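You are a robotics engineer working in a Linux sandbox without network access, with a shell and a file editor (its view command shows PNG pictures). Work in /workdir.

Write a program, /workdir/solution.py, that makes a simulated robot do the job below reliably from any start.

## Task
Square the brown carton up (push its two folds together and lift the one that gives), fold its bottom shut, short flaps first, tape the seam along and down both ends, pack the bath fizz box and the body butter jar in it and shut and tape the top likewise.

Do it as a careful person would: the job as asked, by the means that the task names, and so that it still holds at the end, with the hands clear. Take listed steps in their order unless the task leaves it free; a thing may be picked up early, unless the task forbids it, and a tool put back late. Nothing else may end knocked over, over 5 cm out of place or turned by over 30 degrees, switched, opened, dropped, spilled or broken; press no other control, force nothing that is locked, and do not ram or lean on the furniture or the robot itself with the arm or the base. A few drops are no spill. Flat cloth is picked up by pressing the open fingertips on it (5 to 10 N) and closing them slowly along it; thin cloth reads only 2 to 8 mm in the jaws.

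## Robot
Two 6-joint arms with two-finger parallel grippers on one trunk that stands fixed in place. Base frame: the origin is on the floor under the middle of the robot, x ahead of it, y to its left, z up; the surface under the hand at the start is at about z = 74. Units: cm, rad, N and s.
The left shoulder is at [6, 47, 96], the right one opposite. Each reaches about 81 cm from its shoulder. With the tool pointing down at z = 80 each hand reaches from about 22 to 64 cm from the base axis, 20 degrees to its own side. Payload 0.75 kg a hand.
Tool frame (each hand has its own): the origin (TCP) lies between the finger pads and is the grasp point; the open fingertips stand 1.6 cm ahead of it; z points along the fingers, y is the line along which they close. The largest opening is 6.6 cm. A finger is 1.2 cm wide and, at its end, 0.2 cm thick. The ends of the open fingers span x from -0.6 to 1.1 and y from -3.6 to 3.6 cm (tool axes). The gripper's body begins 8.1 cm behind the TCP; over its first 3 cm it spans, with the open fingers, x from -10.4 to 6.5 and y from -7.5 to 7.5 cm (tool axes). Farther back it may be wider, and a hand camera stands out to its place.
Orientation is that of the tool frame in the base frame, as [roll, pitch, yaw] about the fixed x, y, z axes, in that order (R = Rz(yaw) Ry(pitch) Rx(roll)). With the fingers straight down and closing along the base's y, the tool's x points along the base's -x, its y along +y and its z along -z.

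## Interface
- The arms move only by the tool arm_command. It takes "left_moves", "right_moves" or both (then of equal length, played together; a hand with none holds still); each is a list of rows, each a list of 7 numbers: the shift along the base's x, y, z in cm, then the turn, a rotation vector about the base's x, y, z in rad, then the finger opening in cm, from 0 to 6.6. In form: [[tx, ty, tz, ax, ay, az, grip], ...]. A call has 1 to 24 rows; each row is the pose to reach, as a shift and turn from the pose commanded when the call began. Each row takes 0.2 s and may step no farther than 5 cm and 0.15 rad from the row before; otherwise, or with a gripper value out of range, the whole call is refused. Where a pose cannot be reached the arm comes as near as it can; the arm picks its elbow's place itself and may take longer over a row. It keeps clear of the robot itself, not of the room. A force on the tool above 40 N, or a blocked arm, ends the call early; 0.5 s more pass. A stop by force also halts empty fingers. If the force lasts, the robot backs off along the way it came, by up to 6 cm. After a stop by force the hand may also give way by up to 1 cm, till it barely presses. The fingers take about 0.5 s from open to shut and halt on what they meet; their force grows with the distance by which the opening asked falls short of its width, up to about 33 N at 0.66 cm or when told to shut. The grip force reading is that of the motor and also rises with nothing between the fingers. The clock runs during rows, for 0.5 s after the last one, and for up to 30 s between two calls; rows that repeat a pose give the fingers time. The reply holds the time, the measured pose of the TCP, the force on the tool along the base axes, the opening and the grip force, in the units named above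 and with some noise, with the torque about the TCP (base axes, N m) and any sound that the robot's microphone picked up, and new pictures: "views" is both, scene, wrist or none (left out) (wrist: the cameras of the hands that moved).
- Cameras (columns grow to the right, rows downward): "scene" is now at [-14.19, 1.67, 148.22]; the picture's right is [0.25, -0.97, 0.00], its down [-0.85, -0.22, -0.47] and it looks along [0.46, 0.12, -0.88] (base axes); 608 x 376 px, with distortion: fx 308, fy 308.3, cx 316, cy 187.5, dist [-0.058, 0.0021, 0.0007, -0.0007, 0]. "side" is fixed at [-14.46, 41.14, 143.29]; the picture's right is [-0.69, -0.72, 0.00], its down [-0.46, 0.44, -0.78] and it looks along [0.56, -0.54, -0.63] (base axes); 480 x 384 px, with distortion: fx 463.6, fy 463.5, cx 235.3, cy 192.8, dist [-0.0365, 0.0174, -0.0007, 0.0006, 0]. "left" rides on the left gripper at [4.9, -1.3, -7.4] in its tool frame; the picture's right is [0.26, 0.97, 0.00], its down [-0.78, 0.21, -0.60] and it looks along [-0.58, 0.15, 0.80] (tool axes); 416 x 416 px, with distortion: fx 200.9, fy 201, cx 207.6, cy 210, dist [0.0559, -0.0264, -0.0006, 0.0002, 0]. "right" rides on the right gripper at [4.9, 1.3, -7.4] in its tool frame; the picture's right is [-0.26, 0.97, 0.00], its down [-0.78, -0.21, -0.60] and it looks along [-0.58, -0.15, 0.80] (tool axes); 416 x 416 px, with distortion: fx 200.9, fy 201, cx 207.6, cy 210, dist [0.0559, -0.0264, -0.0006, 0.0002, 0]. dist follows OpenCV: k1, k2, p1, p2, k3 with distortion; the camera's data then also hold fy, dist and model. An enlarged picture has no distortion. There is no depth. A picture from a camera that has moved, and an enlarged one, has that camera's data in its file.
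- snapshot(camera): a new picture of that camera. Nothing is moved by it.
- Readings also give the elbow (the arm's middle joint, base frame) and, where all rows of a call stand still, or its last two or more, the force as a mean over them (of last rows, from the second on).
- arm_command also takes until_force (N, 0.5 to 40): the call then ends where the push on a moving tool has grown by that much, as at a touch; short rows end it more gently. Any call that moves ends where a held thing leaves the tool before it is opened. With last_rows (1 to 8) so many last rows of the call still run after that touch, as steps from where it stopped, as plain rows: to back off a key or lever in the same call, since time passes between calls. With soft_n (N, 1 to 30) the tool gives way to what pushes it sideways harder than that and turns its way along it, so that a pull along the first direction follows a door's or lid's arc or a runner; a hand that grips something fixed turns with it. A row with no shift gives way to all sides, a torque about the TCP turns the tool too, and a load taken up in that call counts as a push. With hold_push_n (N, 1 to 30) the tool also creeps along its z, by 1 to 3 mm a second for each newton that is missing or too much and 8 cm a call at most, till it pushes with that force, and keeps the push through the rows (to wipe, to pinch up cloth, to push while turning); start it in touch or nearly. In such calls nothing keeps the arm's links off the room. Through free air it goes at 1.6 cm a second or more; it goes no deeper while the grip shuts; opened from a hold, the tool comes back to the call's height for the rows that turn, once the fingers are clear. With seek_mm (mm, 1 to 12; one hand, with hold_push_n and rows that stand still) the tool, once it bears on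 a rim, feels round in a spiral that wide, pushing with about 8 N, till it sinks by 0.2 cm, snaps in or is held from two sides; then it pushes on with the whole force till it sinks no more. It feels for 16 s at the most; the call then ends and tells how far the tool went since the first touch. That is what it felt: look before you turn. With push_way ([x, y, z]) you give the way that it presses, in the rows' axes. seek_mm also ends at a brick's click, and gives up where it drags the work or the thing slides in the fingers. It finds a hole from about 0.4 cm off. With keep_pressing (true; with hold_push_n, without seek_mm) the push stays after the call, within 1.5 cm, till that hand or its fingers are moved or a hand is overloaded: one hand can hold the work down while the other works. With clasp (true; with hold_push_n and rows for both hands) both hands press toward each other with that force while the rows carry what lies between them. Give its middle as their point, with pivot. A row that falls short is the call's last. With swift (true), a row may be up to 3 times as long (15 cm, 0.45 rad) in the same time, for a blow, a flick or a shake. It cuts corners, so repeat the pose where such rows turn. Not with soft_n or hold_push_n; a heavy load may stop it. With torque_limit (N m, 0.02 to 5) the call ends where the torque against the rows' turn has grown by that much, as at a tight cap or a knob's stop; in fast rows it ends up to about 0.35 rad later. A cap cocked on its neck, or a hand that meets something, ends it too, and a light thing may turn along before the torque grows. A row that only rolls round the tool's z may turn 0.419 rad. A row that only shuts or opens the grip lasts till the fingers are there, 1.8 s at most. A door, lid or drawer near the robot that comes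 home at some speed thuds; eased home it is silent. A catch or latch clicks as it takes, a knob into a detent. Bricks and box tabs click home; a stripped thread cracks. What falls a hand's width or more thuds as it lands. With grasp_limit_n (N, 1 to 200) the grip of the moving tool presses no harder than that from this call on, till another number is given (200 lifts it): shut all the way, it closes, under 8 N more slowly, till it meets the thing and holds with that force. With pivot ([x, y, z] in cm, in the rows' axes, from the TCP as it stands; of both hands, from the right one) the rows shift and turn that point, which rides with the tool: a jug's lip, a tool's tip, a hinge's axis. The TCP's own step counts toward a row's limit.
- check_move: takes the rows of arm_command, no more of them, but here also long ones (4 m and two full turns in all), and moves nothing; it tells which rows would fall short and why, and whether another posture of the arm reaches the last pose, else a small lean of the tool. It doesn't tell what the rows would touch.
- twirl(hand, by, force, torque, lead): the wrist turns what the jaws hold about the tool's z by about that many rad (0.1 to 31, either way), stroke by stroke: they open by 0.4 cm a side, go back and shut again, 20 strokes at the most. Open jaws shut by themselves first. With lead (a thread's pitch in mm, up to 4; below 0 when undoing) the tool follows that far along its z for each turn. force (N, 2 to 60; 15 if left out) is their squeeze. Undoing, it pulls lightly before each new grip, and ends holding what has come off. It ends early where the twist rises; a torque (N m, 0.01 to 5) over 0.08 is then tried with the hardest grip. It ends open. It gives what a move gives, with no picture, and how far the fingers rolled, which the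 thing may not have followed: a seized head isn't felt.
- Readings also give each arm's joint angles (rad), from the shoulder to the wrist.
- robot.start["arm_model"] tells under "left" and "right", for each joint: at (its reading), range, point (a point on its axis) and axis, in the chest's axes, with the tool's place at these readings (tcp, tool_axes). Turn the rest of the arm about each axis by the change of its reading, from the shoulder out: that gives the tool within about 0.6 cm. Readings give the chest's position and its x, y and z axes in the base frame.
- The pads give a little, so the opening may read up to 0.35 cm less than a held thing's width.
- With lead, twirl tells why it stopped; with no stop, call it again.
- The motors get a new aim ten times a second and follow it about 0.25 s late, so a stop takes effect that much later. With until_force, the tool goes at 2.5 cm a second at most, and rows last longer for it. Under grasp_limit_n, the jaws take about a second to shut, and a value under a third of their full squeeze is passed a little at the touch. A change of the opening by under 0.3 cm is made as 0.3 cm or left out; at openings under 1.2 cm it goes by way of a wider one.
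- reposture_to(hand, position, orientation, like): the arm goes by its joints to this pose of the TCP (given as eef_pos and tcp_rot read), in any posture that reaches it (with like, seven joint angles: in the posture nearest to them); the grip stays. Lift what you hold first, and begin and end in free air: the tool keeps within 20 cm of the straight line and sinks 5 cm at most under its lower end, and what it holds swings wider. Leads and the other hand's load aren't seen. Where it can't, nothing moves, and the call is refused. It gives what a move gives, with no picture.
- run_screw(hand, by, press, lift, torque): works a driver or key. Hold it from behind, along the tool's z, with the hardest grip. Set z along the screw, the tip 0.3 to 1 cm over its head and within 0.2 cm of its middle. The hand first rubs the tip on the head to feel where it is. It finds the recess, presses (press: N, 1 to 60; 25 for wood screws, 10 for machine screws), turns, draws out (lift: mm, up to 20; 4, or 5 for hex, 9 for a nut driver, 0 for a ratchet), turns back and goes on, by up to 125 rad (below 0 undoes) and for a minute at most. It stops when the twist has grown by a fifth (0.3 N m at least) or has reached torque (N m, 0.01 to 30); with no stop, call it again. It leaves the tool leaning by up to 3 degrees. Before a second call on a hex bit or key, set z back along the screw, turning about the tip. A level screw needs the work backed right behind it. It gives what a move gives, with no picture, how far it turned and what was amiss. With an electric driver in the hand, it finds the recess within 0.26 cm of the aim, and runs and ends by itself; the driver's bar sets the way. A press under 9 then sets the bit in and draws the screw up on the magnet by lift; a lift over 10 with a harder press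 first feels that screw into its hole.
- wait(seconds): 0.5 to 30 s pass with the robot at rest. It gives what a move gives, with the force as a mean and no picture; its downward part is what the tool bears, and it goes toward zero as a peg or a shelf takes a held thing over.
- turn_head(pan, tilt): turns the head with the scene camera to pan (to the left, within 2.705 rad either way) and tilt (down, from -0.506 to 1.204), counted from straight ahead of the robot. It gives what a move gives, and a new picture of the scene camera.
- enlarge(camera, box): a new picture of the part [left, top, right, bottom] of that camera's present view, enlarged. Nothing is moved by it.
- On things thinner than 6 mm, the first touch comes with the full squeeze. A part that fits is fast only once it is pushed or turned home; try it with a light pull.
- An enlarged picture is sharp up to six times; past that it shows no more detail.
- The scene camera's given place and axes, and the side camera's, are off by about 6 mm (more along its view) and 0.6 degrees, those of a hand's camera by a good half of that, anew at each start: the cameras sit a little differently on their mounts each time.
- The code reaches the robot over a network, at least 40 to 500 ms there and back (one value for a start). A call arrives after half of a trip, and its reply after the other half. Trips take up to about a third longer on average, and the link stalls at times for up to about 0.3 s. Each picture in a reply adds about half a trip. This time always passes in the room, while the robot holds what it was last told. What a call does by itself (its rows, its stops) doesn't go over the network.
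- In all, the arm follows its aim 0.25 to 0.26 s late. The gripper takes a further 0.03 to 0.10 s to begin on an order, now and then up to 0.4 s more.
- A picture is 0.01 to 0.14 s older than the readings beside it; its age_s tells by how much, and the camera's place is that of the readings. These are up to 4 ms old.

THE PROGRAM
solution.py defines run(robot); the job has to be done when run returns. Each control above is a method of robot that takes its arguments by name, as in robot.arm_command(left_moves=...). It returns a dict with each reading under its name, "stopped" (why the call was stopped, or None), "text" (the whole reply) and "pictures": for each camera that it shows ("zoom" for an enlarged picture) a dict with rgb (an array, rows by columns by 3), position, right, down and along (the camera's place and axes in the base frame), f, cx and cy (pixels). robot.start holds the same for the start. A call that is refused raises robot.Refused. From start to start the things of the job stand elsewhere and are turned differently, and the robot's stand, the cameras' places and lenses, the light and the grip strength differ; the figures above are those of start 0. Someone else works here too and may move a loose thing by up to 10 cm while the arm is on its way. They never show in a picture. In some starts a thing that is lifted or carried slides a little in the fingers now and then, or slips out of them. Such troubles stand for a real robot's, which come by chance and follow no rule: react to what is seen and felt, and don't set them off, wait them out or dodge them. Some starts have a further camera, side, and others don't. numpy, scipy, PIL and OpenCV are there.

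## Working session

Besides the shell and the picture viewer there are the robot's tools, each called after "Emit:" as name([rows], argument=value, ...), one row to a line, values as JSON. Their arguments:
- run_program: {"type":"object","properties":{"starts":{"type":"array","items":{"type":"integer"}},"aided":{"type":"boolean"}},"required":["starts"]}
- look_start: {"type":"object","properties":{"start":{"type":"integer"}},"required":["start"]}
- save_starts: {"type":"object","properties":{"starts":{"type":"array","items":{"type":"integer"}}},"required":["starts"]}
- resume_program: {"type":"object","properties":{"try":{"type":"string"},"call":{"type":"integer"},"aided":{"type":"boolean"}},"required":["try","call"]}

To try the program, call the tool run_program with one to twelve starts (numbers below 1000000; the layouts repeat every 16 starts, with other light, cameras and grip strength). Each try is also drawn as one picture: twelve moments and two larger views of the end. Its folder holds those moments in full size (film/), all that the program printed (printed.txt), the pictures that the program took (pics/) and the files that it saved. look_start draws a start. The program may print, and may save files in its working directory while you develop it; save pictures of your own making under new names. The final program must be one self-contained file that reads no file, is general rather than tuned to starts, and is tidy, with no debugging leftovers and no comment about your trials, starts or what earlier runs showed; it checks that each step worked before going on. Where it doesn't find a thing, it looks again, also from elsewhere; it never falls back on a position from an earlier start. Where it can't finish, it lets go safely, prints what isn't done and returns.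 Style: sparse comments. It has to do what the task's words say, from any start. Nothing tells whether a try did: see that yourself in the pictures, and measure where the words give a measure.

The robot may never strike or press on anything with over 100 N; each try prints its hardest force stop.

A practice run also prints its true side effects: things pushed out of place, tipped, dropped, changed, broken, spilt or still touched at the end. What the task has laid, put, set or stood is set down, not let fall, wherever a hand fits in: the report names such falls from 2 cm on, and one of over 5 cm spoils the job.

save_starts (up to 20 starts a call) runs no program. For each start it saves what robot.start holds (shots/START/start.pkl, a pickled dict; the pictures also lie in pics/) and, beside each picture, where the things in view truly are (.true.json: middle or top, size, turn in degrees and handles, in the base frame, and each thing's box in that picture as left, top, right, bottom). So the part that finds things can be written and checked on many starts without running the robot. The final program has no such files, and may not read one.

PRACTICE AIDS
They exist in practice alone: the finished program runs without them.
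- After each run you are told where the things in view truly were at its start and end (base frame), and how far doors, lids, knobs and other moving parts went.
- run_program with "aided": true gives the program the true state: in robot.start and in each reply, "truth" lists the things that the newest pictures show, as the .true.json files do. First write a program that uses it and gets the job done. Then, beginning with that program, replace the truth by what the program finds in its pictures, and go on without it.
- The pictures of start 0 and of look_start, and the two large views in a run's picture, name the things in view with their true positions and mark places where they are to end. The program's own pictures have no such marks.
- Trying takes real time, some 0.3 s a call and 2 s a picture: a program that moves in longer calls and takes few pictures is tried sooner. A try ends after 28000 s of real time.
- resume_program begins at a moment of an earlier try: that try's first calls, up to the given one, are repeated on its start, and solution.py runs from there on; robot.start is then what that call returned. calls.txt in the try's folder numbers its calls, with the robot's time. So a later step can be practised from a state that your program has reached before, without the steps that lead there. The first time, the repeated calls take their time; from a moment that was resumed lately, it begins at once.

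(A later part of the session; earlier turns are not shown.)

Emit:
run_program(starts=[48,49,51,53,54,55,57,59], aided=true)

```text
start 48: the program ran to its end; ended at 837 s after 491 calls; force stops 0; side effects: none; picture: runs/088_start48/film.png
truly, at the start (base frame, cm): brown carton middle [34.3, -10.8, 74.2], turned -63.0 degrees; bath fizz box middle [46.1, 22.5, 77.4], turned -85.0 degrees; brown carton inside top [31.0, -12.5, 81.8], turned -63.0 degrees; body butter jar middle [37.0, 22.1, 77.6], turned -88.0 degrees; brown carton left wall middle [33.0, -8.1, 74.8], turned to 2.0 degrees (shut 90.0, open 0.0); brown carton left bottom flap middle [26.0, -11.6, 74.8], turned to 0.0 degrees (shut 90.0, open 0.0); brown carton front bottom flap middle [27.1, -14.5, 74.2], turned to 0.0 degrees (shut 90.0, open 0.0); brown carton left top flap middle [39.9, -4.6, 74.8], turned to 0.0 degrees (shut 90.0, open 0.0); brown carton front top flap middle [41.6, -7.1, 74.2], turned to 0.0 degrees (shut 90.0, open 0.0); order board middle [41.3, 22.3, 74.4], turned -88.0 degrees; brown carton back wall middle [41.1, -24.1, 75.1], turned to 178.0 degrees (shut 90.0, open 0.0); brown carton back bottom flap middle [33.8, -27.8, 75.1], turned to 0.0 degrees (shut 90.0, open 0.0); brown carton back top flap middle [48.4, -20.5, 75.1], turned to 0.0 degrees (shut 90.0, open 0.0); carton leaflet middle [69.3, -14.0, 87.3], turned -85.0 degrees
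truly, at the end (base frame, cm): brown carton middle [39.2, 2.5, 78.5], turned -13.0 degrees; bath fizz box middle [33.1, -6.5, 77.2], turned -14.0 degrees; brown carton inside top [37.5, -5.0, 74.8], turned -13.0 degrees; body butter jar middle [45.2, -4.8, 77.4], turned -122.0 degrees; red tape gun middle [40.4, -48.0, 76.9], turned 11.0 degrees; brown carton front top flap middle [38.4, -1.2, 82.8], turned to 90.3 degrees (shut 90.0, open 0.0); brown carton left top flap middle [30.6, -3.5, 82.4], turned to 90.0 degrees (shut 90.0, open 0.0); order board middle [41.3, 22.3, 74.4], turned -88.0 degrees; brown carton left wall middle [26.9, -2.5, 78.5], turned to 91.6 degrees (shut 90.0, open 0.0); brown carton back top flap middle [36.2, -8.7, 82.8], turned to 90.1 degrees (shut 90.0, open 0.0); brown carton right top flap middle [44.0, -6.4, 82.4], turned to 90.0 degrees (shut 90.0, open 0.0); brown carton left bottom flap middle [30.6, -3.5, 74.5], turned to 89.7 degrees (shut 90.0, open 0.0); brown carton front bottom flap middle [38.4, -1.2, 74.2], turned to 90.0 degrees (shut 90.0, open 0.0); brown carton back wall middle [35.3, -12.4, 78.5], turned to 88.4 degrees (shut 90.0, open 0.0); brown carton right wall middle [47.7, -7.4, 78.5], turned to 91.6 degrees (shut 90.0, open 0.0); brown carton back bottom flap middle [36.2, -8.7, 74.2], turned to 90.0 degrees (shut 90.0, open 0.0)
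truly, parts that move: brown carton left wall turns from 90 (shut) to 0 (open) degrees: 2 at the start, 2 to 135 on the way, 91.6 at the end; brown carton left bottom flap turns from 90 (shut) to 0 (open) degrees: 0 at the start, 0 to 101.3 on the way, 89.7 at the end; brown carton front bottom flap turns from 90 (shut) to 0 (open) degrees: 0 at the start, -100.3 to 90.3 on the way, 90 at the end; brown carton left top flap turns from 90 (shut) to 0 (open) degrees: 0 at the start, 0 to 105 on the way, 90 at the end; brown carton front top flap turns from 90 (shut) to 0 (open) degrees: 0 at the start, -97.5 to 90.3 on the way, 90.3 at the end; brown carton back wall turns from 90 (shut) to 0 (open) degrees: 178 at the start, 45 to 178 on the way, 88.4 at the end; brown carton back bottom flap turns from 90 (shut) to 0 (open) degrees: 0 at the start, -98 to 90.7 on the way, 90 at the end; brown carton back top flap turns from 90 (shut) to 0 (open) degrees: 0 at the start, -96.7 to 90.8 on the way, 90.1 at the end
done

start 49: the program ran to its end; ended at 389 s after 273 calls; force stops 0; side effects: none; picture: runs/088_start49/film.png
truly, at the start (base frame, cm): brown carton middle [36.9, 3.9, 74.2], turned 2.0 degrees; bath fizz box middle [46.8, 29.2, 77.4], turned -102.0 degrees; brown carton inside top [37.0, 0.2, 81.8], turned 2.0 degrees; body butter jar middle [38.0, 31.6, 77.6], turned -105.0 degrees; brown carton left bottom flap middle [34.1, -3.9, 74.8], turned to 0.0 degrees (shut 90.0, open 0.0); brown carton left wall middle [33.9, 3.8, 74.8], turned to 2.0 degrees (shut 90.0, open 0.0); brown carton front bottom flap middle [37.2, -4.2, 74.2], turned to 0.0 degrees (shut 90.0, open 0.0); order board middle [42.1, 30.5, 74.4],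 turned -105.0 degrees; brown carton left top flap middle [33.7, 11.6, 74.8], turned to 0.0 degrees (shut 90.0, open 0.0); brown carton front top flap middle [36.7, 12.0, 74.2], turned to 0.0 degrees (shut 90.0, open 0.0); brown carton back bottom flap middle [52.1, -3.7, 75.1], turned to 0.0 degrees (shut 90.0, open 0.0); brown carton back top flap middle [51.6, 12.5, 75.1], turned to 0.0 degrees (shut 90.0, open 0.0); brown carton back wall middle [51.9, 4.4, 75.1], turned to 178.0 degrees (shut 90.0, open 0.0)
truly, at the end (base frame, cm): brown carton middle [45.2, -1.8, 74.2], turned -96.0 degrees; bath fizz box middle [46.8, 29.2, 77.4], turned -102.0 degrees; brown carton inside top [41.6, -1.4, 81.8], turned -96.0 degrees; body butter jar middle [38.0, 31.6, 77.6], turned -105.0 degrees; brown carton back bottom flap middle [36.1, -10.8, 85.7], turned to 1.4 degrees (shut 90.0, open 0.0); brown carton right bottom flap middle [35.8, -16.5, 79.9], turned to 0.4 degrees (shut 90.0, open 0.0); brown carton back wall middle [44.1, -11.7, 85.8], turned to 131.4 degrees (shut 90.0, open 0.0); brown carton left bottom flap middle [38.2, 4.7, 80.1], turned to 0.1 degrees (shut 90.0, open 0.0); brown carton right wall middle [43.5, -17.4, 79.9], turned to 48.6 degrees (shut 90.0, open 0.0); red tape gun middle [41.0, -38.1, 76.9], turned 10.0 degrees; brown carton left wall middle [45.9, 3.8, 80.1], turned to 48.6 degrees (shut 90.0, open 0.0); brown carton back top flap middle [52.2, -12.6, 85.7], turned to 1.0 degrees (shut 90.0, open 0.0); order board middle [42.1, 30.5, 74.4], turned -105.0 degrees; brown carton right top flap middle [51.2, -18.2, 79.9], turned to 0.8 degrees (shut 90.0, open 0.0); brown carton front bottom flap middle [37.2, -0.9, 74.3], turned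 to 1.2 degrees (shut 90.0, open 0.0); brown carton left top flap middle [53.6, 2.9, 80.1], turned to 0.3 degrees (shut 90.0, open 0.0)
truly, parts that move: brown carton left bottom flap turns from 90 (shut) to 0 (open) degrees: 0 at the start, 0 to 0.1 on the way, 0.1 at the end; brown carton left wall turns from 90 (shut) to 0 (open) degrees: 2 at the start, 2 to 135 on the way, 48.6 at the end; brown carton front bottom flap turns from 90 (shut) to 0 (open) degrees: 0 at the start, 0 to 1.6 on the way, 1.2 at the end; brown carton left top flap turns from 90 (shut) to 0 (open) degrees: 0 at the start, 0 to 0.4 on the way, 0.3 at the end; brown carton front top flap turns from 90 (shut) to 0 (open) degrees: 0 at the start, 0 to 0 on the way, 0 at the end; brown carton back bottom flap turns from 90 (shut) to 0 (open) degrees: 0 at the start, 0 to 1.4 on the way, 1.4 at the end; brown carton back top flap turns from 90 (shut) to 0 (open) degrees: 0 at the start, 0 to 1 on the way, 1 at the end; brown carton back wall turns from 90 (shut) to 0 (open) degrees: 178 at the start, 45 to 178 on the way, 131.4 at the end
retry t=313 stand_up the carton does not stand square in its place
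retry t=353 stand_up the carton is not between the hands
retry t=376 stand_up the left hand cannot reach [ 54. -14. 102.]
FAILED in 2 stand_up Trouble('the left hand cannot reach [ 56.  -7. 103.]')

start 51: the program ran to its end; ended at 858 s after 506 calls; force stops 0; side effects: none; picture: runs/088_start51/film.png
truly, at the start (base frame, cm): brown carton middle [36.4, -13.0, 74.2], turned -90.0 degrees; bath fizz box middle [44.8, 18.5, 77.4], turned -87.0 degrees; brown carton inside top [32.7, -13.0, 81.8], turned -90.0 degrees; body butter jar middle [35.7, 18.5, 77.6], turned -90.0 degrees; brown carton back wall middle [36.4, -28.0, 75.1], turned to 178.0 degrees (shut 90.0, open 0.0); brown carton back bottom flap middle [28.3, -28.0, 75.1], turned to 0.0 degrees (shut 90.0, open 0.0); brown carton back top flap middle [44.6, -28.0, 75.1], turned to 0.0 degrees (shut 90.0, open 0.0); brown carton left wall middle [36.4, -10.0, 74.8], turned to 2.0 degrees (shut 90.0, open 0.0); brown carton front bottom flap middle [28.3, -13.0, 74.2], turned to 0.0 degrees (shut 90.0, open 0.0); brown carton left bottom flap middle [28.7, -10.0, 74.8], turned to 0.0 degrees (shut 90.0, open 0.0); brown carton front top flap middle [44.6, -13.0, 74.2], turned to 0.0 degrees (shut 90.0, open 0.0); order board middle [40.0, 18.5, 74.4], turned -90.0 degrees; brown carton left top flap middle [44.2, -10.0, 74.8], turned to 0.0 degrees (shut 90.0, open 0.0); red tape gun middle [41.0, -48.0, 76.9], turned 10.0 degrees
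truly, at the end (base frame, cm): brown carton middle [38.5, 3.3, 78.5], turned -13.0 degrees; bath fizz box middle [32.4, -5.8, 77.2], turned -12.0 degrees; brown carton inside top [36.8, -4.1, 74.8], turned -13.0 degrees; body butter jar middle [44.3, -4.1, 77.4], turned -123.0 degrees; red tape gun middle [40.4, -48.0, 76.9], turned 7.0 degrees; brown carton front top flap middle [37.7, -0.4, 82.8], turned to 90.3 degrees (shut 90.0, open 0.0); brown carton left top flap middle [30.0, -2.7, 82.4], turned to 90.0 degrees (shut 90.0, open 0.0); order board middle [40.0, 18.5, 74.4], turned -90.0 degrees; brown carton left wall middle [26.3, -1.8, 78.5], turned to 90.8 degrees (shut 90.0, open 0.0); brown carton back top flap middle [35.8, -7.9, 82.8], turned to 90.2 degrees (shut 90.0, open 0.0); brown carton right top flap middle [43.4, -5.6, 82.4], turned to 90.0 degrees (shut 90.0, open 0.0); brown carton left bottom flap middle [30.0, -2.7, 74.5], turned to 89.7 degrees (shut 90.0, open 0.0); brown carton front bottom flap middle [37.7, -0.4, 74.2], turned to 90.0 degrees (shut 90.0, open 0.0); brown carton back wall middle [34.9, -11.6, 78.5], turned to 89.2 degrees (shut 90.0, open 0.0); brown carton right wall middle [47.1, -6.5, 78.5], turned to 90.8 degrees (shut 90.0, open 0.0); brown carton back bottom flap middle [35.8, -7.9, 74.2], turned to 90.0 degrees (shut 90.0, open 0.0)
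truly, parts that move: brown carton back wall turns from 90 (shut) to 0 (open) degrees: 178 at the start, 45 to 178 on the way, 89.2 at the end; brown carton back bottom flap turns from 90 (shut) to 0 (open) degrees: 0 at the start, -101.8 to 90.6 on the way, 90 at the end; brown carton back top flap turns from 90 (shut) to 0 (open) degrees: 0 at the start, -99.1 to 90.7 on the way, 90.2 at the end; brown carton left wall turns from 90 (shut) to 0 (open) degrees: 2 at the start, 2 to 135 on the way, 90.8 at the end; brown carton front bottom flap turns from 90 (shut) to 0 (open) degrees: 0 at the start, -95.3 to 90.3 on the way, 90 at the end; brown carton left bottom flap turns from 90 (shut) to 0 (open) degrees: 0 at the start, 0 to 105.5 on the way, 89.7 at the end; brown carton front top flap turns from 90 (shut) to 0 (open) degrees: 0 at the start, -96.1 to 90.3 on the way, 90.3 at the end; brown carton left top flap turns from 90 (shut) to 0 (open) degrees: 0 at the start, -1.5 to 104.2 on the way, 90 at the end
done

start 53: the program ran to its end; ended at 927 s after 576 calls; force stops 0; side effects: none; picture: runs/088_start53/film.png
truly, at the start (base frame, cm): brown carton middle [33.0, -5.4, 74.2], turned -64.0 degrees; bath fizz box middle [45.1, 26.4, 77.4], turned -84.0 degrees; brown carton inside top [29.6, -7.0, 81.8], turned -64.0 degrees; body butter jar middle [36.0, 26.0, 77.6], turned -87.0 degrees; brown carton back wall middle [39.5, -18.8, 75.1], turned to 178.0 degrees (shut 90.0, open 0.0); order board middle [40.3, 26.2, 74.4], turned -87.0 degrees; brown carton left wall middle [31.7, -2.6, 74.8], turned to 2.0 degrees (shut 90.0, open 0.0); brown carton front bottom flap middle [25.7, -8.9, 74.2], turned to 0.0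 degrees (shut 90.0, open 0.0); brown carton left bottom flap middle [24.7, -6.0, 74.8], turned to 0.0 degrees (shut 90.0, open 0.0); brown carton back bottom flap middle [32.2, -22.4, 75.1], turned to 0.0 degrees (shut 90.0, open 0.0); brown carton left top flap middle [38.6, 0.7, 74.8], turned to 0.0 degrees (shut 90.0, open 0.0); brown carton front top flap middle [40.3, -1.8, 74.2], turned to 0.0 degrees (shut 90.0, open 0.0); brown carton back top flap middle [46.8, -15.3, 75.1], turned to 0.0 degrees (shut 90.0, open 0.0); red tape gun middle [41.0, -43.0, 76.9], turned 10.0 degrees; carton leaflet middle [70.6, -1.3, 87.3], turned -108.0 degrees
truly, at the end (base frame, cm): bath fizz box middle [33.5, -5.8, 77.2], turned -14.0 degrees; brown carton inside top [37.0, -4.3, 74.8], turned -14.0 degrees; body butter jar middle [44.5, -4.3, 77.4], turned -131.0 degrees; red tape gun middle [41.1, -42.8, 76.9], turned 11.0 degrees; brown carton front top flap middle [38.0, -0.5, 82.8], turned to 90.3 degrees (shut 90.0, open 0.0); brown carton left top flap middle [30.5, -2.6, 82.4], turned to 90.0 degrees (shut 90.0, open 0.0); order board middle [40.3, 26.2, 74.4], turned -87.0 degrees; brown carton left wall middle [26.8, -1.7, 78.5], turned to 89.2 degrees (shut 90.0, open 0.0); brown carton back top flap middle [36.3, -8.1, 82.8], turned to 90.2 degrees (shut 90.0, open 0.0); brown carton right top flap middle [43.8, -6.0, 82.4], turned to 90.0 degrees (shut 90.0, open 0.0); brown carton left bottom flap middle [30.5, -2.6, 74.5], turned to 89.7 degrees (shut 90.0, open 0.0); brown carton front bottom flap middle [38.0, -0.5, 74.2], turned to 90.0 degrees (shut 90.0, open 0.0); brown carton back wall middle [35.3, -11.8, 78.5], turned to 90.8 degrees (shut 90.0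, open 0.0); brown carton right wall middle [47.5, -6.9, 78.5], turned to 89.2 degrees (shut 90.0, open 0.0); brown carton back bottom flap middle [36.3, -8.1, 74.2], turned to 90.0 degrees (shut 90.0, open 0.0)
truly, parts that move: brown carton back wall turns from 90 (shut) to 0 (open) degrees: 178 at the start, 45 to 178 on the way, 90.8 at the end; brown carton left wall turns from 90 (shut) to 0 (open) degrees: 2 at the start, 2 to 135 on the way, 89.2 at the end; brown carton front bottom flap turns from 90 (shut) to 0 (open) degrees: 0 at the start, -100.8 to 90.3 on the way, 90 at the end; brown carton left bottom flap turns from 90 (shut) to 0 (open) degrees: 0 at the start, 0 to 101.2 on the way, 89.7 at the end; brown carton back bottom flap turns from 90 (shut) to 0 (open) degrees: 0 at the start, -97.3 to 90.8 on the way, 90 at the end; brown carton left top flap turns from 90 (shut) to 0 (open) degrees: 0 at the start, 0 to 105.5 on the way, 90 at the end; brown carton front top flap turns from 90 (shut) to 0 (open) degrees: 0 at the start, -98.4 to 90.3 on the way, 90.3 at the end; brown carton back top flap turns from 90 (shut) to 0 (open) degrees: 0 at the start, -98.4 to 90.6 on the way, 90.2 at the end
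retry t=671 pack_jar the left hand has lost what it held
done

start 54: the program ran to its end; ended at 819 s after 516 calls; force stops 0; side effects: none; picture: runs/088_start54/film.png
truly, at the start (base frame, cm): brown carton middle [36.5, -12.6, 74.2], turned -96.0 degrees; bath fizz box middle [35.8, 11.2, 77.4], turned -168.0 degrees; brown carton inside top [32.8, -12.2, 81.8], turned -96.0 degrees; body butter jar middle [34.3, 20.2, 77.6], turned -171.0 degrees; brown carton left bottom flap middle [29.1, -8.8, 74.8], turned to 0.0 degrees (shut 90.0, open 0.0); brown carton left wall middle [36.8, -9.6, 74.8], turned to 2.0 degrees (shut 90.0, open 0.0); brown carton front bottom flap middle [28.4, -11.7, 74.2], turned to 0.0 degrees (shut 90.0, open 0.0); brown carton back bottom flap middle [26.7, -26.6, 75.1], turned to 0.0 degrees (shut 90.0, open 0.0); brown carton back wall middle [34.8, -27.5, 75.1], turned to 178.0 degrees (shut 90.0, open 0.0); brown carton left top flap middle [44.5, -10.5, 74.8], turned to 0.0 degrees (shut 90.0, open 0.0); brown carton front top flap middle [44.6, -13.5, 74.2], turned to 0.0 degrees (shut 90.0, open 0.0); brown carton back top flap middle [42.9, -28.4, 75.1], turned to 0.0 degrees (shut 90.0, open 0.0); order board middle [35.0, 15.9, 74.4], turned -171.0 degrees; carton leaflet middle [69.9, -20.0, 87.3], turned -110.0 degrees
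truly, at the end (base frame, cm): brown carton middle [39.7, 2.2, 78.5], turned -16.0 degrees; bath fizz box middle [34.0, -5.4, 77.2], turned 166.0 degrees; brown carton inside top [37.6, -5.2, 74.8], turned -16.0 degrees; body butter jar middle [45.4, -5.4, 77.4], turned 156.0 degrees; red tape gun middle [40.6, -58.6, 76.9], turned 9.0 degrees; order board middle [35.0, 15.9, 74.4], turned -171.0 degrees; brown carton left top flap middle [30.9, -3.4, 82.4], turned to 90.0 degrees (shut 90.0, open 0.0); brown carton front top flap middle [38.6, -1.5, 82.8], turned to 90.3 degrees (shut 90.0, open 0.0); brown carton left wall middle [27.3, -2.3, 78.5], turned to 90.2 degrees (shut 90.0, open 0.0); brown carton back top flap middle [36.5, -8.9, 82.8], turned to 90.3 degrees (shut 90.0, open 0.0); brown carton right top flap middle [44.2, -7.1, 82.4], turned to 90.0 degrees (shut 90.0, open 0.0); brown carton left bottom flap middle [30.9, -3.4, 74.5], turned to 89.7 degrees (shut 90.0, open 0.0); brown carton front bottom flap middle [38.6, -1.5, 74.2], turned to 90.0 degrees (shut 90.0, open 0.0); brown carton back wall middle [35.4, -12.6, 78.5], turned to 89.8 degrees (shut 90.0, open 0.0); brown carton back bottom flap middle [36.5, -8.9, 74.2], turned to 90.0 degrees (shut 90.0, open 0.0)
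truly, parts that move: brown carton left bottom flap turns from 90 (shut) to 0 (open) degrees: 0 at the start, 0 to 101.2 on the way, 89.7 at the end; brown carton left wall turns from 90 (shut) to 0 (open) degrees: 2 at the start, 2 to 135 on the way, 90.2 at the end; brown carton front bottom flap turns from 90 (shut) to 0 (open) degrees: 0 at the start, -98.1 to 90.3 on the way, 90 at the end; brown carton back bottom flap turns from 90 (shut) to 0 (open) degrees: 0 at the start, -95.7 to 90.9 on the way, 90 at the end; brown carton back wall turns from 90 (shut) to 0 (open) degrees: 178 at the start, 45 to 178 on the way, 89.8 at the end; brown carton left top flap turns from 90 (shut) to 0 (open) degrees: 0 at the start, -1.5 to 107.1 on the way, 90 at the end; brown carton front top flap turns from 90 (shut) to 0 (open) degrees: 0 at the start, -101.9 to 90.3 on the way, 90.3 at the end; brown carton back top flap turns from 90 (shut) to 0 (open) degrees: 0 at the start, -97.5 to 91.3 on the way, 90.3 at the end
done

start 55: the program ran to its end; ended at 984 s after 559 calls; force stops 0; side effects: none; picture: runs/088_start55/film.png
truly, at the start (base frame, cm): brown carton middle [36.2, 8.2, 74.2], turned -105.0 degrees; bath fizz box middle [46.1, 31.9, 77.4], turned -83.0 degrees; brown carton inside top [32.6, 9.1, 81.8], turned -105.0 degrees; body butter jar middle [37.0, 31.3, 77.6], turned -86.0 degrees; brown carton back bottom flap middle [24.5, -4.3, 75.1], turned to 0.0 degrees (shut 90.0, open 0.0); brown carton back wall middle [32.4, -6.3, 75.1], turned to 178.0 degrees (shut 90.0, open 0.0); brown carton front bottom flap middle [28.3, 10.2, 74.2], turned to 0.0 degrees (shut 90.0, open 0.0); brown carton left bottom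 flap middle [29.4, 13.0, 74.8], turned to 0.0 degrees (shut 90.0, open 0.0); brown carton left wall middle [36.9, 11.1, 74.8], turned to 2.0 degrees (shut 90.0, open 0.0); brown carton back top flap middle [40.3, -8.4, 75.1], turned to 0.0 degrees (shut 90.0, open 0.0); brown carton front top flap middle [44.0, 6.1, 74.2], turned to 0.0 degrees (shut 90.0, open 0.0); brown carton left top flap middle [44.4, 9.1, 74.8], turned to 0.0 degrees (shut 90.0, open 0.0); order board middle [41.3, 31.6, 74.4], turned -86.0 degrees; carton leaflet middle [69.9, 0.7, 87.3], turned -85.0 degrees
truly, at the end (base frame, cm): bath fizz box middle [33.6, -5.0, 77.2], turned -19.0 degrees; brown carton inside top [37.9, -3.7, 74.8], turned -17.0 degrees; body butter jar middle [45.5, -4.4, 77.4], turned -138.0 degrees; brown carton left top flap middle [31.1, -1.7, 82.4], turned to 90.0 degrees (shut 90.0, open 0.0); brown carton front top flap middle [39.0, 0.0, 82.8], turned to 90.3 degrees (shut 90.0, open 0.0); red tape gun middle [40.7, -38.4, 76.9], turned 8.0 degrees; brown carton left wall middle [27.5, -0.6, 78.5], turned to 90.8 degrees (shut 90.0, open 0.0); order board middle [41.3, 31.6, 74.4], turned -86.0 degrees; brown carton back top flap middle [36.5, -7.3, 82.8], turned to 90.2 degrees (shut 90.0, open 0.0); brown carton right top flap middle [44.3, -5.5, 82.4], turned to 90.0 degrees (shut 90.0, open 0.0); brown carton left bottom flap middle [31.1, -1.7, 74.5], turned to 89.7 degrees (shut 90.0, open 0.0); brown carton front bottom flap middle [39.0, 0.0, 74.2], turned to 90.0 degrees (shut 90.0, open 0.0); brown carton back wall middle [35.4, -11.0, 78.5], turned to 89.2 degrees (shut 90.0, open 0.0); brown carton back bottom flap middle [36.5, -7.3, 74.2],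 turned to 90.0 degrees (shut 90.0, open 0.0); brown carton right wall middle [48.0, -6.7, 78.5], turned to 90.8 degrees (shut 90.0, open 0.0)
truly, parts that move: brown carton back bottom flap turns from 90 (shut) to 0 (open) degrees: 0 at the start, -96.6 to 90.8 on the way, 90 at the end; brown carton back wall turns from 90 (shut) to 0 (open) degrees: 178 at the start, 45 to 178 on the way, 89.2 at the end; brown carton front bottom flap turns from 90 (shut) to 0 (open) degrees: 0 at the start, -96.5 to 90.3 on the way, 90 at the end; brown carton left bottom flap turns from 90 (shut) to 0 (open) degrees: 0 at the start, 0 to 106.1 on the way, 89.7 at the end; brown carton left wall turns from 90 (shut) to 0 (open) degrees: 2 at the start, 2 to 135 on the way, 90.8 at the end; brown carton back top flap turns from 90 (shut) to 0 (open) degrees: 0 at the start, -96.8 to 90.9 on the way, 90.2 at the end; brown carton front top flap turns from 90 (shut) to 0 (open) degrees: 0 at the start, -98.3 to 90.3 on the way, 90.3 at the end; brown carton left top flap turns from 90 (shut) to 0 (open) degrees: 0 at the start, -0.1 to 106.6 on the way, 90 at the end
done

start 57: the program ran to its end; ended at 880 s after 571 calls; force stops 0; side effects: none; picture: runs/088_start57/film.png
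truly, at the start (base frame, cm): brown carton middle [40.0, -9.6, 74.2], turned -92.0 degrees; bath fizz box middle [46.8, 14.5, 77.4], turned -94.0 degrees; brown carton inside top [36.3, -9.4, 81.8], turned -92.0 degrees; body butter jar middle [37.8, 15.7, 77.6], turned -97.0 degrees; brown carton back bottom flap middle [31.3, -24.2, 75.1], turned to 0.0 degrees (shut 90.0, open 0.0); brown carton back wall middle [39.4, -24.5, 75.1], turned to 178.0 degrees (shut 90.0, open 0.0); brown carton front bottom flap middle [31.8, -9.3, 74.2], turned to 0.0 degrees (shut 90.0, open 0.0); brown carton left bottom flap middle [32.3, -6.3, 74.8], turned to 0.0 degrees (shut 90.0, open 0.0); order board middle [42.0, 15.1, 74.4], turned -97.0 degrees; brown carton left wall middle [40.1, -6.5, 74.8], turned to 2.0 degrees (shut 90.0, open 0.0); brown carton back top flap middle [47.6, -24.8, 75.1], turned to 0.0 degrees (shut 90.0, open 0.0); brown carton front top flap middle [48.1, -9.9, 74.2], turned to 0.0 degrees (shut 90.0, open 0.0); brown carton left top flap middle [47.8, -6.8, 74.8], turned to 0.0 degrees (shut 90.0, open 0.0)
truly, at the end (base frame, cm): bath fizz box middle [33.8, -6.2, 77.2], turned -15.0 degrees; brown carton inside top [37.6, -4.6, 74.8], turned -14.0 degrees; body butter jar middle [44.9, -4.7, 77.4], turned -128.0 degrees; red tape gun middle [41.1, -52.7, 76.9], turned 12.0 degrees; brown carton front top flap middle [38.5, -0.8, 82.8], turned to 90.3 degrees (shut 90.0, open 0.0); brown carton left top flap middle [30.7, -3.0, 82.4], turned to 90.0 degrees (shut 90.0, open 0.0); order board middle [42.0, 15.1, 74.4], turned -97.0 degrees; brown carton left wall middle [27.0, -2.0, 78.5], turned to 91.2 degrees (shut 90.0, open 0.0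); brown carton back top flap middle [36.4, -8.3, 82.8], turned to 90.2 degrees (shut 90.0, open 0.0); brown carton right top flap middle [44.1, -6.1, 82.4], turned to 90.0 degrees (shut 90.0, open 0.0); brown carton left bottom flap middle [30.7, -3.0, 74.5], turned to 89.7 degrees (shut 90.0, open 0.0); brown carton front bottom flap middle [38.5, -0.8, 74.2], turned to 90.0 degrees (shut 90.0, open 0.0); brown carton back wall middle [35.5, -12.0, 78.5], turned to 88.8 degrees (shut 90.0, open 0.0); brown carton right wall middle [47.8, -7.1, 78.5], turned to 91.2 degrees (shut 90.0, open 0.0); brown carton back bottom flap middle [36.4, -8.3, 74.2], turned to 90.0 degrees (shut 90.0, open 0.0)
truly, parts that move: brown carton back bottom flap turns from 90 (shut) to 0 (open) degrees: 0 at the start, -98.7 to 90.7 on the way, 90 at the end; brown carton back wall turns from 90 (shut) to 0 (open) degrees: 178 at the start, 45 to 178 on the way, 88.8 at the end; brown carton front bottom flap turns from 90 (shut) to 0 (open) degrees: 0 at the start, -95.6 to 90.3 on the way, 90 at the end; brown carton left bottom flap turns from 90 (shut) to 0 (open) degrees: 0 at the start, 0 to 103.1 on the way, 89.7 at the end; brown carton left wall turns from 90 (shut) to 0 (open) degrees: 2 at the start, 2 to 135 on the way, 91.2 at the end; brown carton back top flap turns from 90 (shut) to 0 (open) degrees: 0 at the start, -99.2 to 90.9 on the way, 90.2 at the end; brown carton front top flap turns from 90 (shut) to 0 (open) degrees: 0 at the start, -97.2 to 90.3 on the way, 90.3 at the end; brown carton left top flap turns from 90 (shut) to 0 (open) degrees: 0 at the start, 0 to 104.8 on the way, 90 at the end
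done

start 59: the program ran to its end; ended at 198 s after 129 calls; force stops 0; side effects: none; picture: runs/088_start59/film.png
truly, at the start (base frame, cm): brown carton middle [40.9, -8.8, 74.2], turned -82.0 degrees; bath fizz box middle [44.4, 21.3, 77.4], turned -87.0 degrees; brown carton inside top [37.2, -9.3, 81.8], turned -82.0 degrees; body butter jar middle [35.3, 21.3, 77.6], turned -90.0 degrees; order board middle [39.6, 21.3, 74.4], turned -90.0 degrees; brown carton front bottom flap middle [32.8, -9.9, 74.2], turned to 0.0 degrees (shut 90.0, open 0.0); brown carton left bottom flap middle [32.8, -6.8, 74.8], turned to 0.0 degrees (shut 90.0, open 0.0); brown carton back bottom flap middle [34.8, -24.7, 75.1], turned to 0.0 degrees (shut 90.0, open 0.0); brown carton left wall middle [40.5, -5.8, 74.8], turned to 2.0 degrees (shut 90.0, open 0.0); brown carton back wall middle [42.9, -23.6, 75.1], turned to 178.0 degrees (shut 90.0, open 0.0); brown carton left top flap middle [48.1, -4.7, 74.8], turned to 0.0 degrees (shut 90.0, open 0.0); brown carton front top flap middle [48.9, -7.7, 74.2], turned to 0.0 degrees (shut 90.0, open 0.0); brown carton back top flap middle [51.0, -22.5, 75.1], turned to 0.0 degrees (shut 90.0, open 0.0); red tape gun middle [41.0, -48.0, 76.9], turned 10.0 degrees
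truly, at the end (base frame, cm): brown carton middle [40.9, -8.8, 74.2], turned -82.0 degrees; bath fizz box middle [44.4, 21.3, 77.4], turned -87.0 degrees; brown carton inside top [37.2, -9.3, 81.8], turned -82.0 degrees; body butter jar middle [35.3, 21.3, 77.6], turned -90.0 degrees; red tape gun middle [41.0, -48.0, 76.9], turned 10.0 degrees; order board middle [39.6, 21.3, 74.4], turned -90.0 degrees; brown carton right bottom flap middle [35.6, -27.7, 74.4], turned to -0.0 degrees (shut 90.0, open 0.0); brown carton back bottom flap middle [34.8, -24.7, 75.1], turned to 0.0 degrees (shut 90.0, open 0.0); brown carton right wall middle [43.3, -26.6, 74.4], turned to 2.0 degrees (shut 90.0, open 0.0); brown carton left bottom flap middle [32.8, -6.8, 74.8], turned to 0.0 degrees (shut 90.0, open 0.0); brown carton back wall middle [42.9, -23.6, 75.1], turned to 178.0 degrees (shut 90.0, open 0.0); brown carton left wall middle [40.5, -5.8, 74.8], turned to 2.0 degrees (shut 90.0, open 0.0); brown carton front bottom flap middle [32.8, -9.9, 74.2], turned to 0.0 degrees (shut 90.0, open 0.0)
truly, parts that move: brown carton front bottom flap turns from 90 (shut) to 0 (open) degrees: 0 at the start, 0 to 0 on the way, 0 at the end; brown carton left bottom flap turns from 90 (shut) to 0 (open) degrees: 0 at the start, 0 to 0 on the way, 0 at the end; brown carton back bottom flap turns from 90 (shut) to 0 (open) degrees: 0 at the start, 0 to 0 on the way, 0 at the end; brown carton left wall turns from 90 (shut) to 0 (open) degrees: 2 at the start, 2 to 2 on the way, 2 at the end; brown carton back wall turns from 90 (shut) to 0 (open) degrees: 178 at the start, 178 to 178 on the way, 178 at the end; brown carton left top flap turns from 90 (shut) to 0 (open)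 degrees: 0 at the start, 0 to 0 on the way, 0 at the end; brown carton front top flap turns from 90 (shut) to 0 (open) degrees: 0 at the start, 0 to 0 on the way, 0 at the end; brown carton back top flap turns from 90 (shut) to 0 (open) degrees: 0 at the start, 0 to 0 on the way, 0 at the end
retry t=74 survey the jar is not to be seen
retry t=115 survey the jar is not to be seen
retry t=156 survey the jar is not to be seen
FAILED in 0 survey Trouble('the jar is not to be seen')
```

```bash
cd /workdir && ls runs | tail -12 && cat fin.sh && cat st.sh && grep -n -E "ZERO|SEE|RETRY" runs/088_start49/log.txt | cut -c1-260 | head -60
```

```text
087_start40
087_start42
087_start45
087_start46
088_start48
088_start49
088_start51
088_start53
088_start54
088_start55
088_start57
088_start59
#!/bin/bash
cd /workdir; cat dev/core.py dev/things.py dev/vision.py dev/job.py > solution.py; python3 -c "import ast;ast.parse(open('solution.py').read())"; wc -l solution.py
#!/bin/bash
# st.sh RUN FROM TO [N] [WIDTH] : condensed log of the stages
awk "/^== $2 /,/^== $3 /" runs/$1/log.txt | grep -vE '^  |Traceback|^$|^RETRY|^retreat|^CK' | sed -E 's/e1z=\S+ //; s/ t=[0-9]+//; s/-0\.0([, ])/0\1/g; s/([ ,=-])0\./\1./g; s/^([a-z]{4})[a-z_]*:/\1:/; s/the force on the tool passed its limit//; s/<run_path>.//; s/ m=.*//; s/,(85.9|78.5) / /; s/ th=(89|90|91)//' | head -${4:-60} | cut -c1-${5:-150}
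11:ZERO 1.3,-0.2,0.2,-3.8,-0.1,-0.0
12:ZERO res 0.22 0.07 0.12 0.08 0.10 0.16 0.04 0.08
13:ZERO 0.6,-0.0,0.1,-2.0,-0.2,0.0
14:ZERO res 0.13 - 0.09 0.03 0.08 0.05 0.05 0.10
20:SEE good survey:2  err -0.2,-0.1,0.0 m=0.86,0.04,0.00
21:SEE good survey:2  err -0.0,-0.0,0.0 m=0.62,0.00,0.00
22:SEE gun survey:3  err -0.0,0.1,-0.0,-0.2 m=0.68,0.04,-0.06
25:SEE flat arrange:7  err 0.3,-0.0,-0.2 m=1.00,0.00,0.03
28:SEE flat drag:11  err 0.2,-0.0,-0.4 m=0.89,0.01,0.02
34:SEE flat arrange:7  err -0.3,0.1,0.0 m=0.96,0.00,0.02
37:SEE flat drag:11  err -0.3,-0.1,-0.0 m=0.86,0.00,0.01
43:SEE flat arrange:7  err -0.0,-0.0,0.4 m=0.98,0.01,0.01
46:SEE flat drag:11  err -0.1,0.0,0.5 m=0.90,0.01,0.01
52:SEE flat arrange:7  err -0.0,-0.0,0.5 m=0.99,0.01,0.01
55:SEE flat lift_fold:15  err -0.1,-0.0,0.5 m=0.99,0.01,0.02
83:SEE flat arrange:7  err -0.1,-0.0,0.4 m=0.99,0.01,0.01
86:SEE flat lift_fold:15  err -0.1,-0.0,0.4 m=0.99,0.01,0.02
112:SEE flat arrange:7  err -0.1,-0.0,0.6 m=0.99,0.01,0.01
115:SEE flat lift_fold:15  err -0.1,-0.0,0.6 m=0.99,0.01,0.02
158:SEE carton square_up:2 35,-8,-2,-1,0,0,0,0 err -0.0,0.2,-0.0,-0.2 F0,0,0,0 m=0.98,0.01,0.00
161:SEE carton stand_up:6 35,-8,-2,-1,0,0,0,0 err -0.0,0.1,-0.3,-0.1 F0,0,0,0 m=0.98,0.01,0.02
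162:SEE stance stand_up:6 35,-8,-2,-1,0,0,0,0 err -0.0,0.1,-0.3,-0.1 F0,0,0,0 m=0.98,0.01,0.02
165:SEE carton roll_over:24 35,-8,-2,-2,0,0,0,0 err -0.0,0.1,-0.1,0.1 F0,0,0,0 m=0.98,0.01,0.02
178:SEE carton roll_over:43 37,-11,30,-41,0,0,0,0 err -3.4,2.6,46.0,-6.5 F0,0,0,0 WRONG ROLL m=0.81,0.05,0.08
183:SEE carton stand_up:9 40,-13,-15,-41,0,0,0,0 err -0.2,0.0,1.2,-1.4 F0,0,0,0 m=0.98,0.01,0.08
184:SEE stance stand_up:9 40,-13,-15,-41,0,0,0,0 err -0.2,0.0,1.2,-1.4 F0,0,0,0 m=0.98,0.01,0.08
185:RETRY Traceback (most recent call last):
198:SEE carton stand_up:6 40,-13,-15,-41,0,0,0,0 err -0.2,0.0,1.2,-1.4 F0,0,0,0 m=0.98,0.01,0.08
199:SEE stance stand_up:6 40,-13,-15,-41,0,0,0,0 err -0.2,0.0,1.2,-1.4 F0,0,0,0 m=0.98,0.01,0.08
202:SEE carton roll_over:24 40,-13,-15,-41,0,0,0,0 err -0.2,0.0,1.2,-1.4 F0,0,0,0 m=0.98,0.01,0.08
223:RETRY , in persist
243:SEE carton stand_up:6 38,-8,-96,-45,0,0,0,0 err -6.5,-1.0,-90.0,3.7 F0,0,0,0 WRONG ROLL m=0.87,0.12,0.03
244:SEE stance stand_up:6 38,-8,-96,-45,0,0,0,0 err -6.5,-1.0,-90.0,3.7 F0,0,0,0 WRONG ROLL m=0.87,0.12,0.03
245:RETRY 256, in tip_up
261:SEE carton stand_up:6 39,-7,-95,7,0,0,0,0 err -5.4,-0.4,-88.3,-34.4 F0,0,0,0 m=0.94,0.06,0.13
262:SEE stance stand_up:6 39,-7,-95,7,0,0,0,0 err -5.4,-0.4,-88.3,-34.4 F0,0,0,0 m=0.94,0.06,0.13
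```

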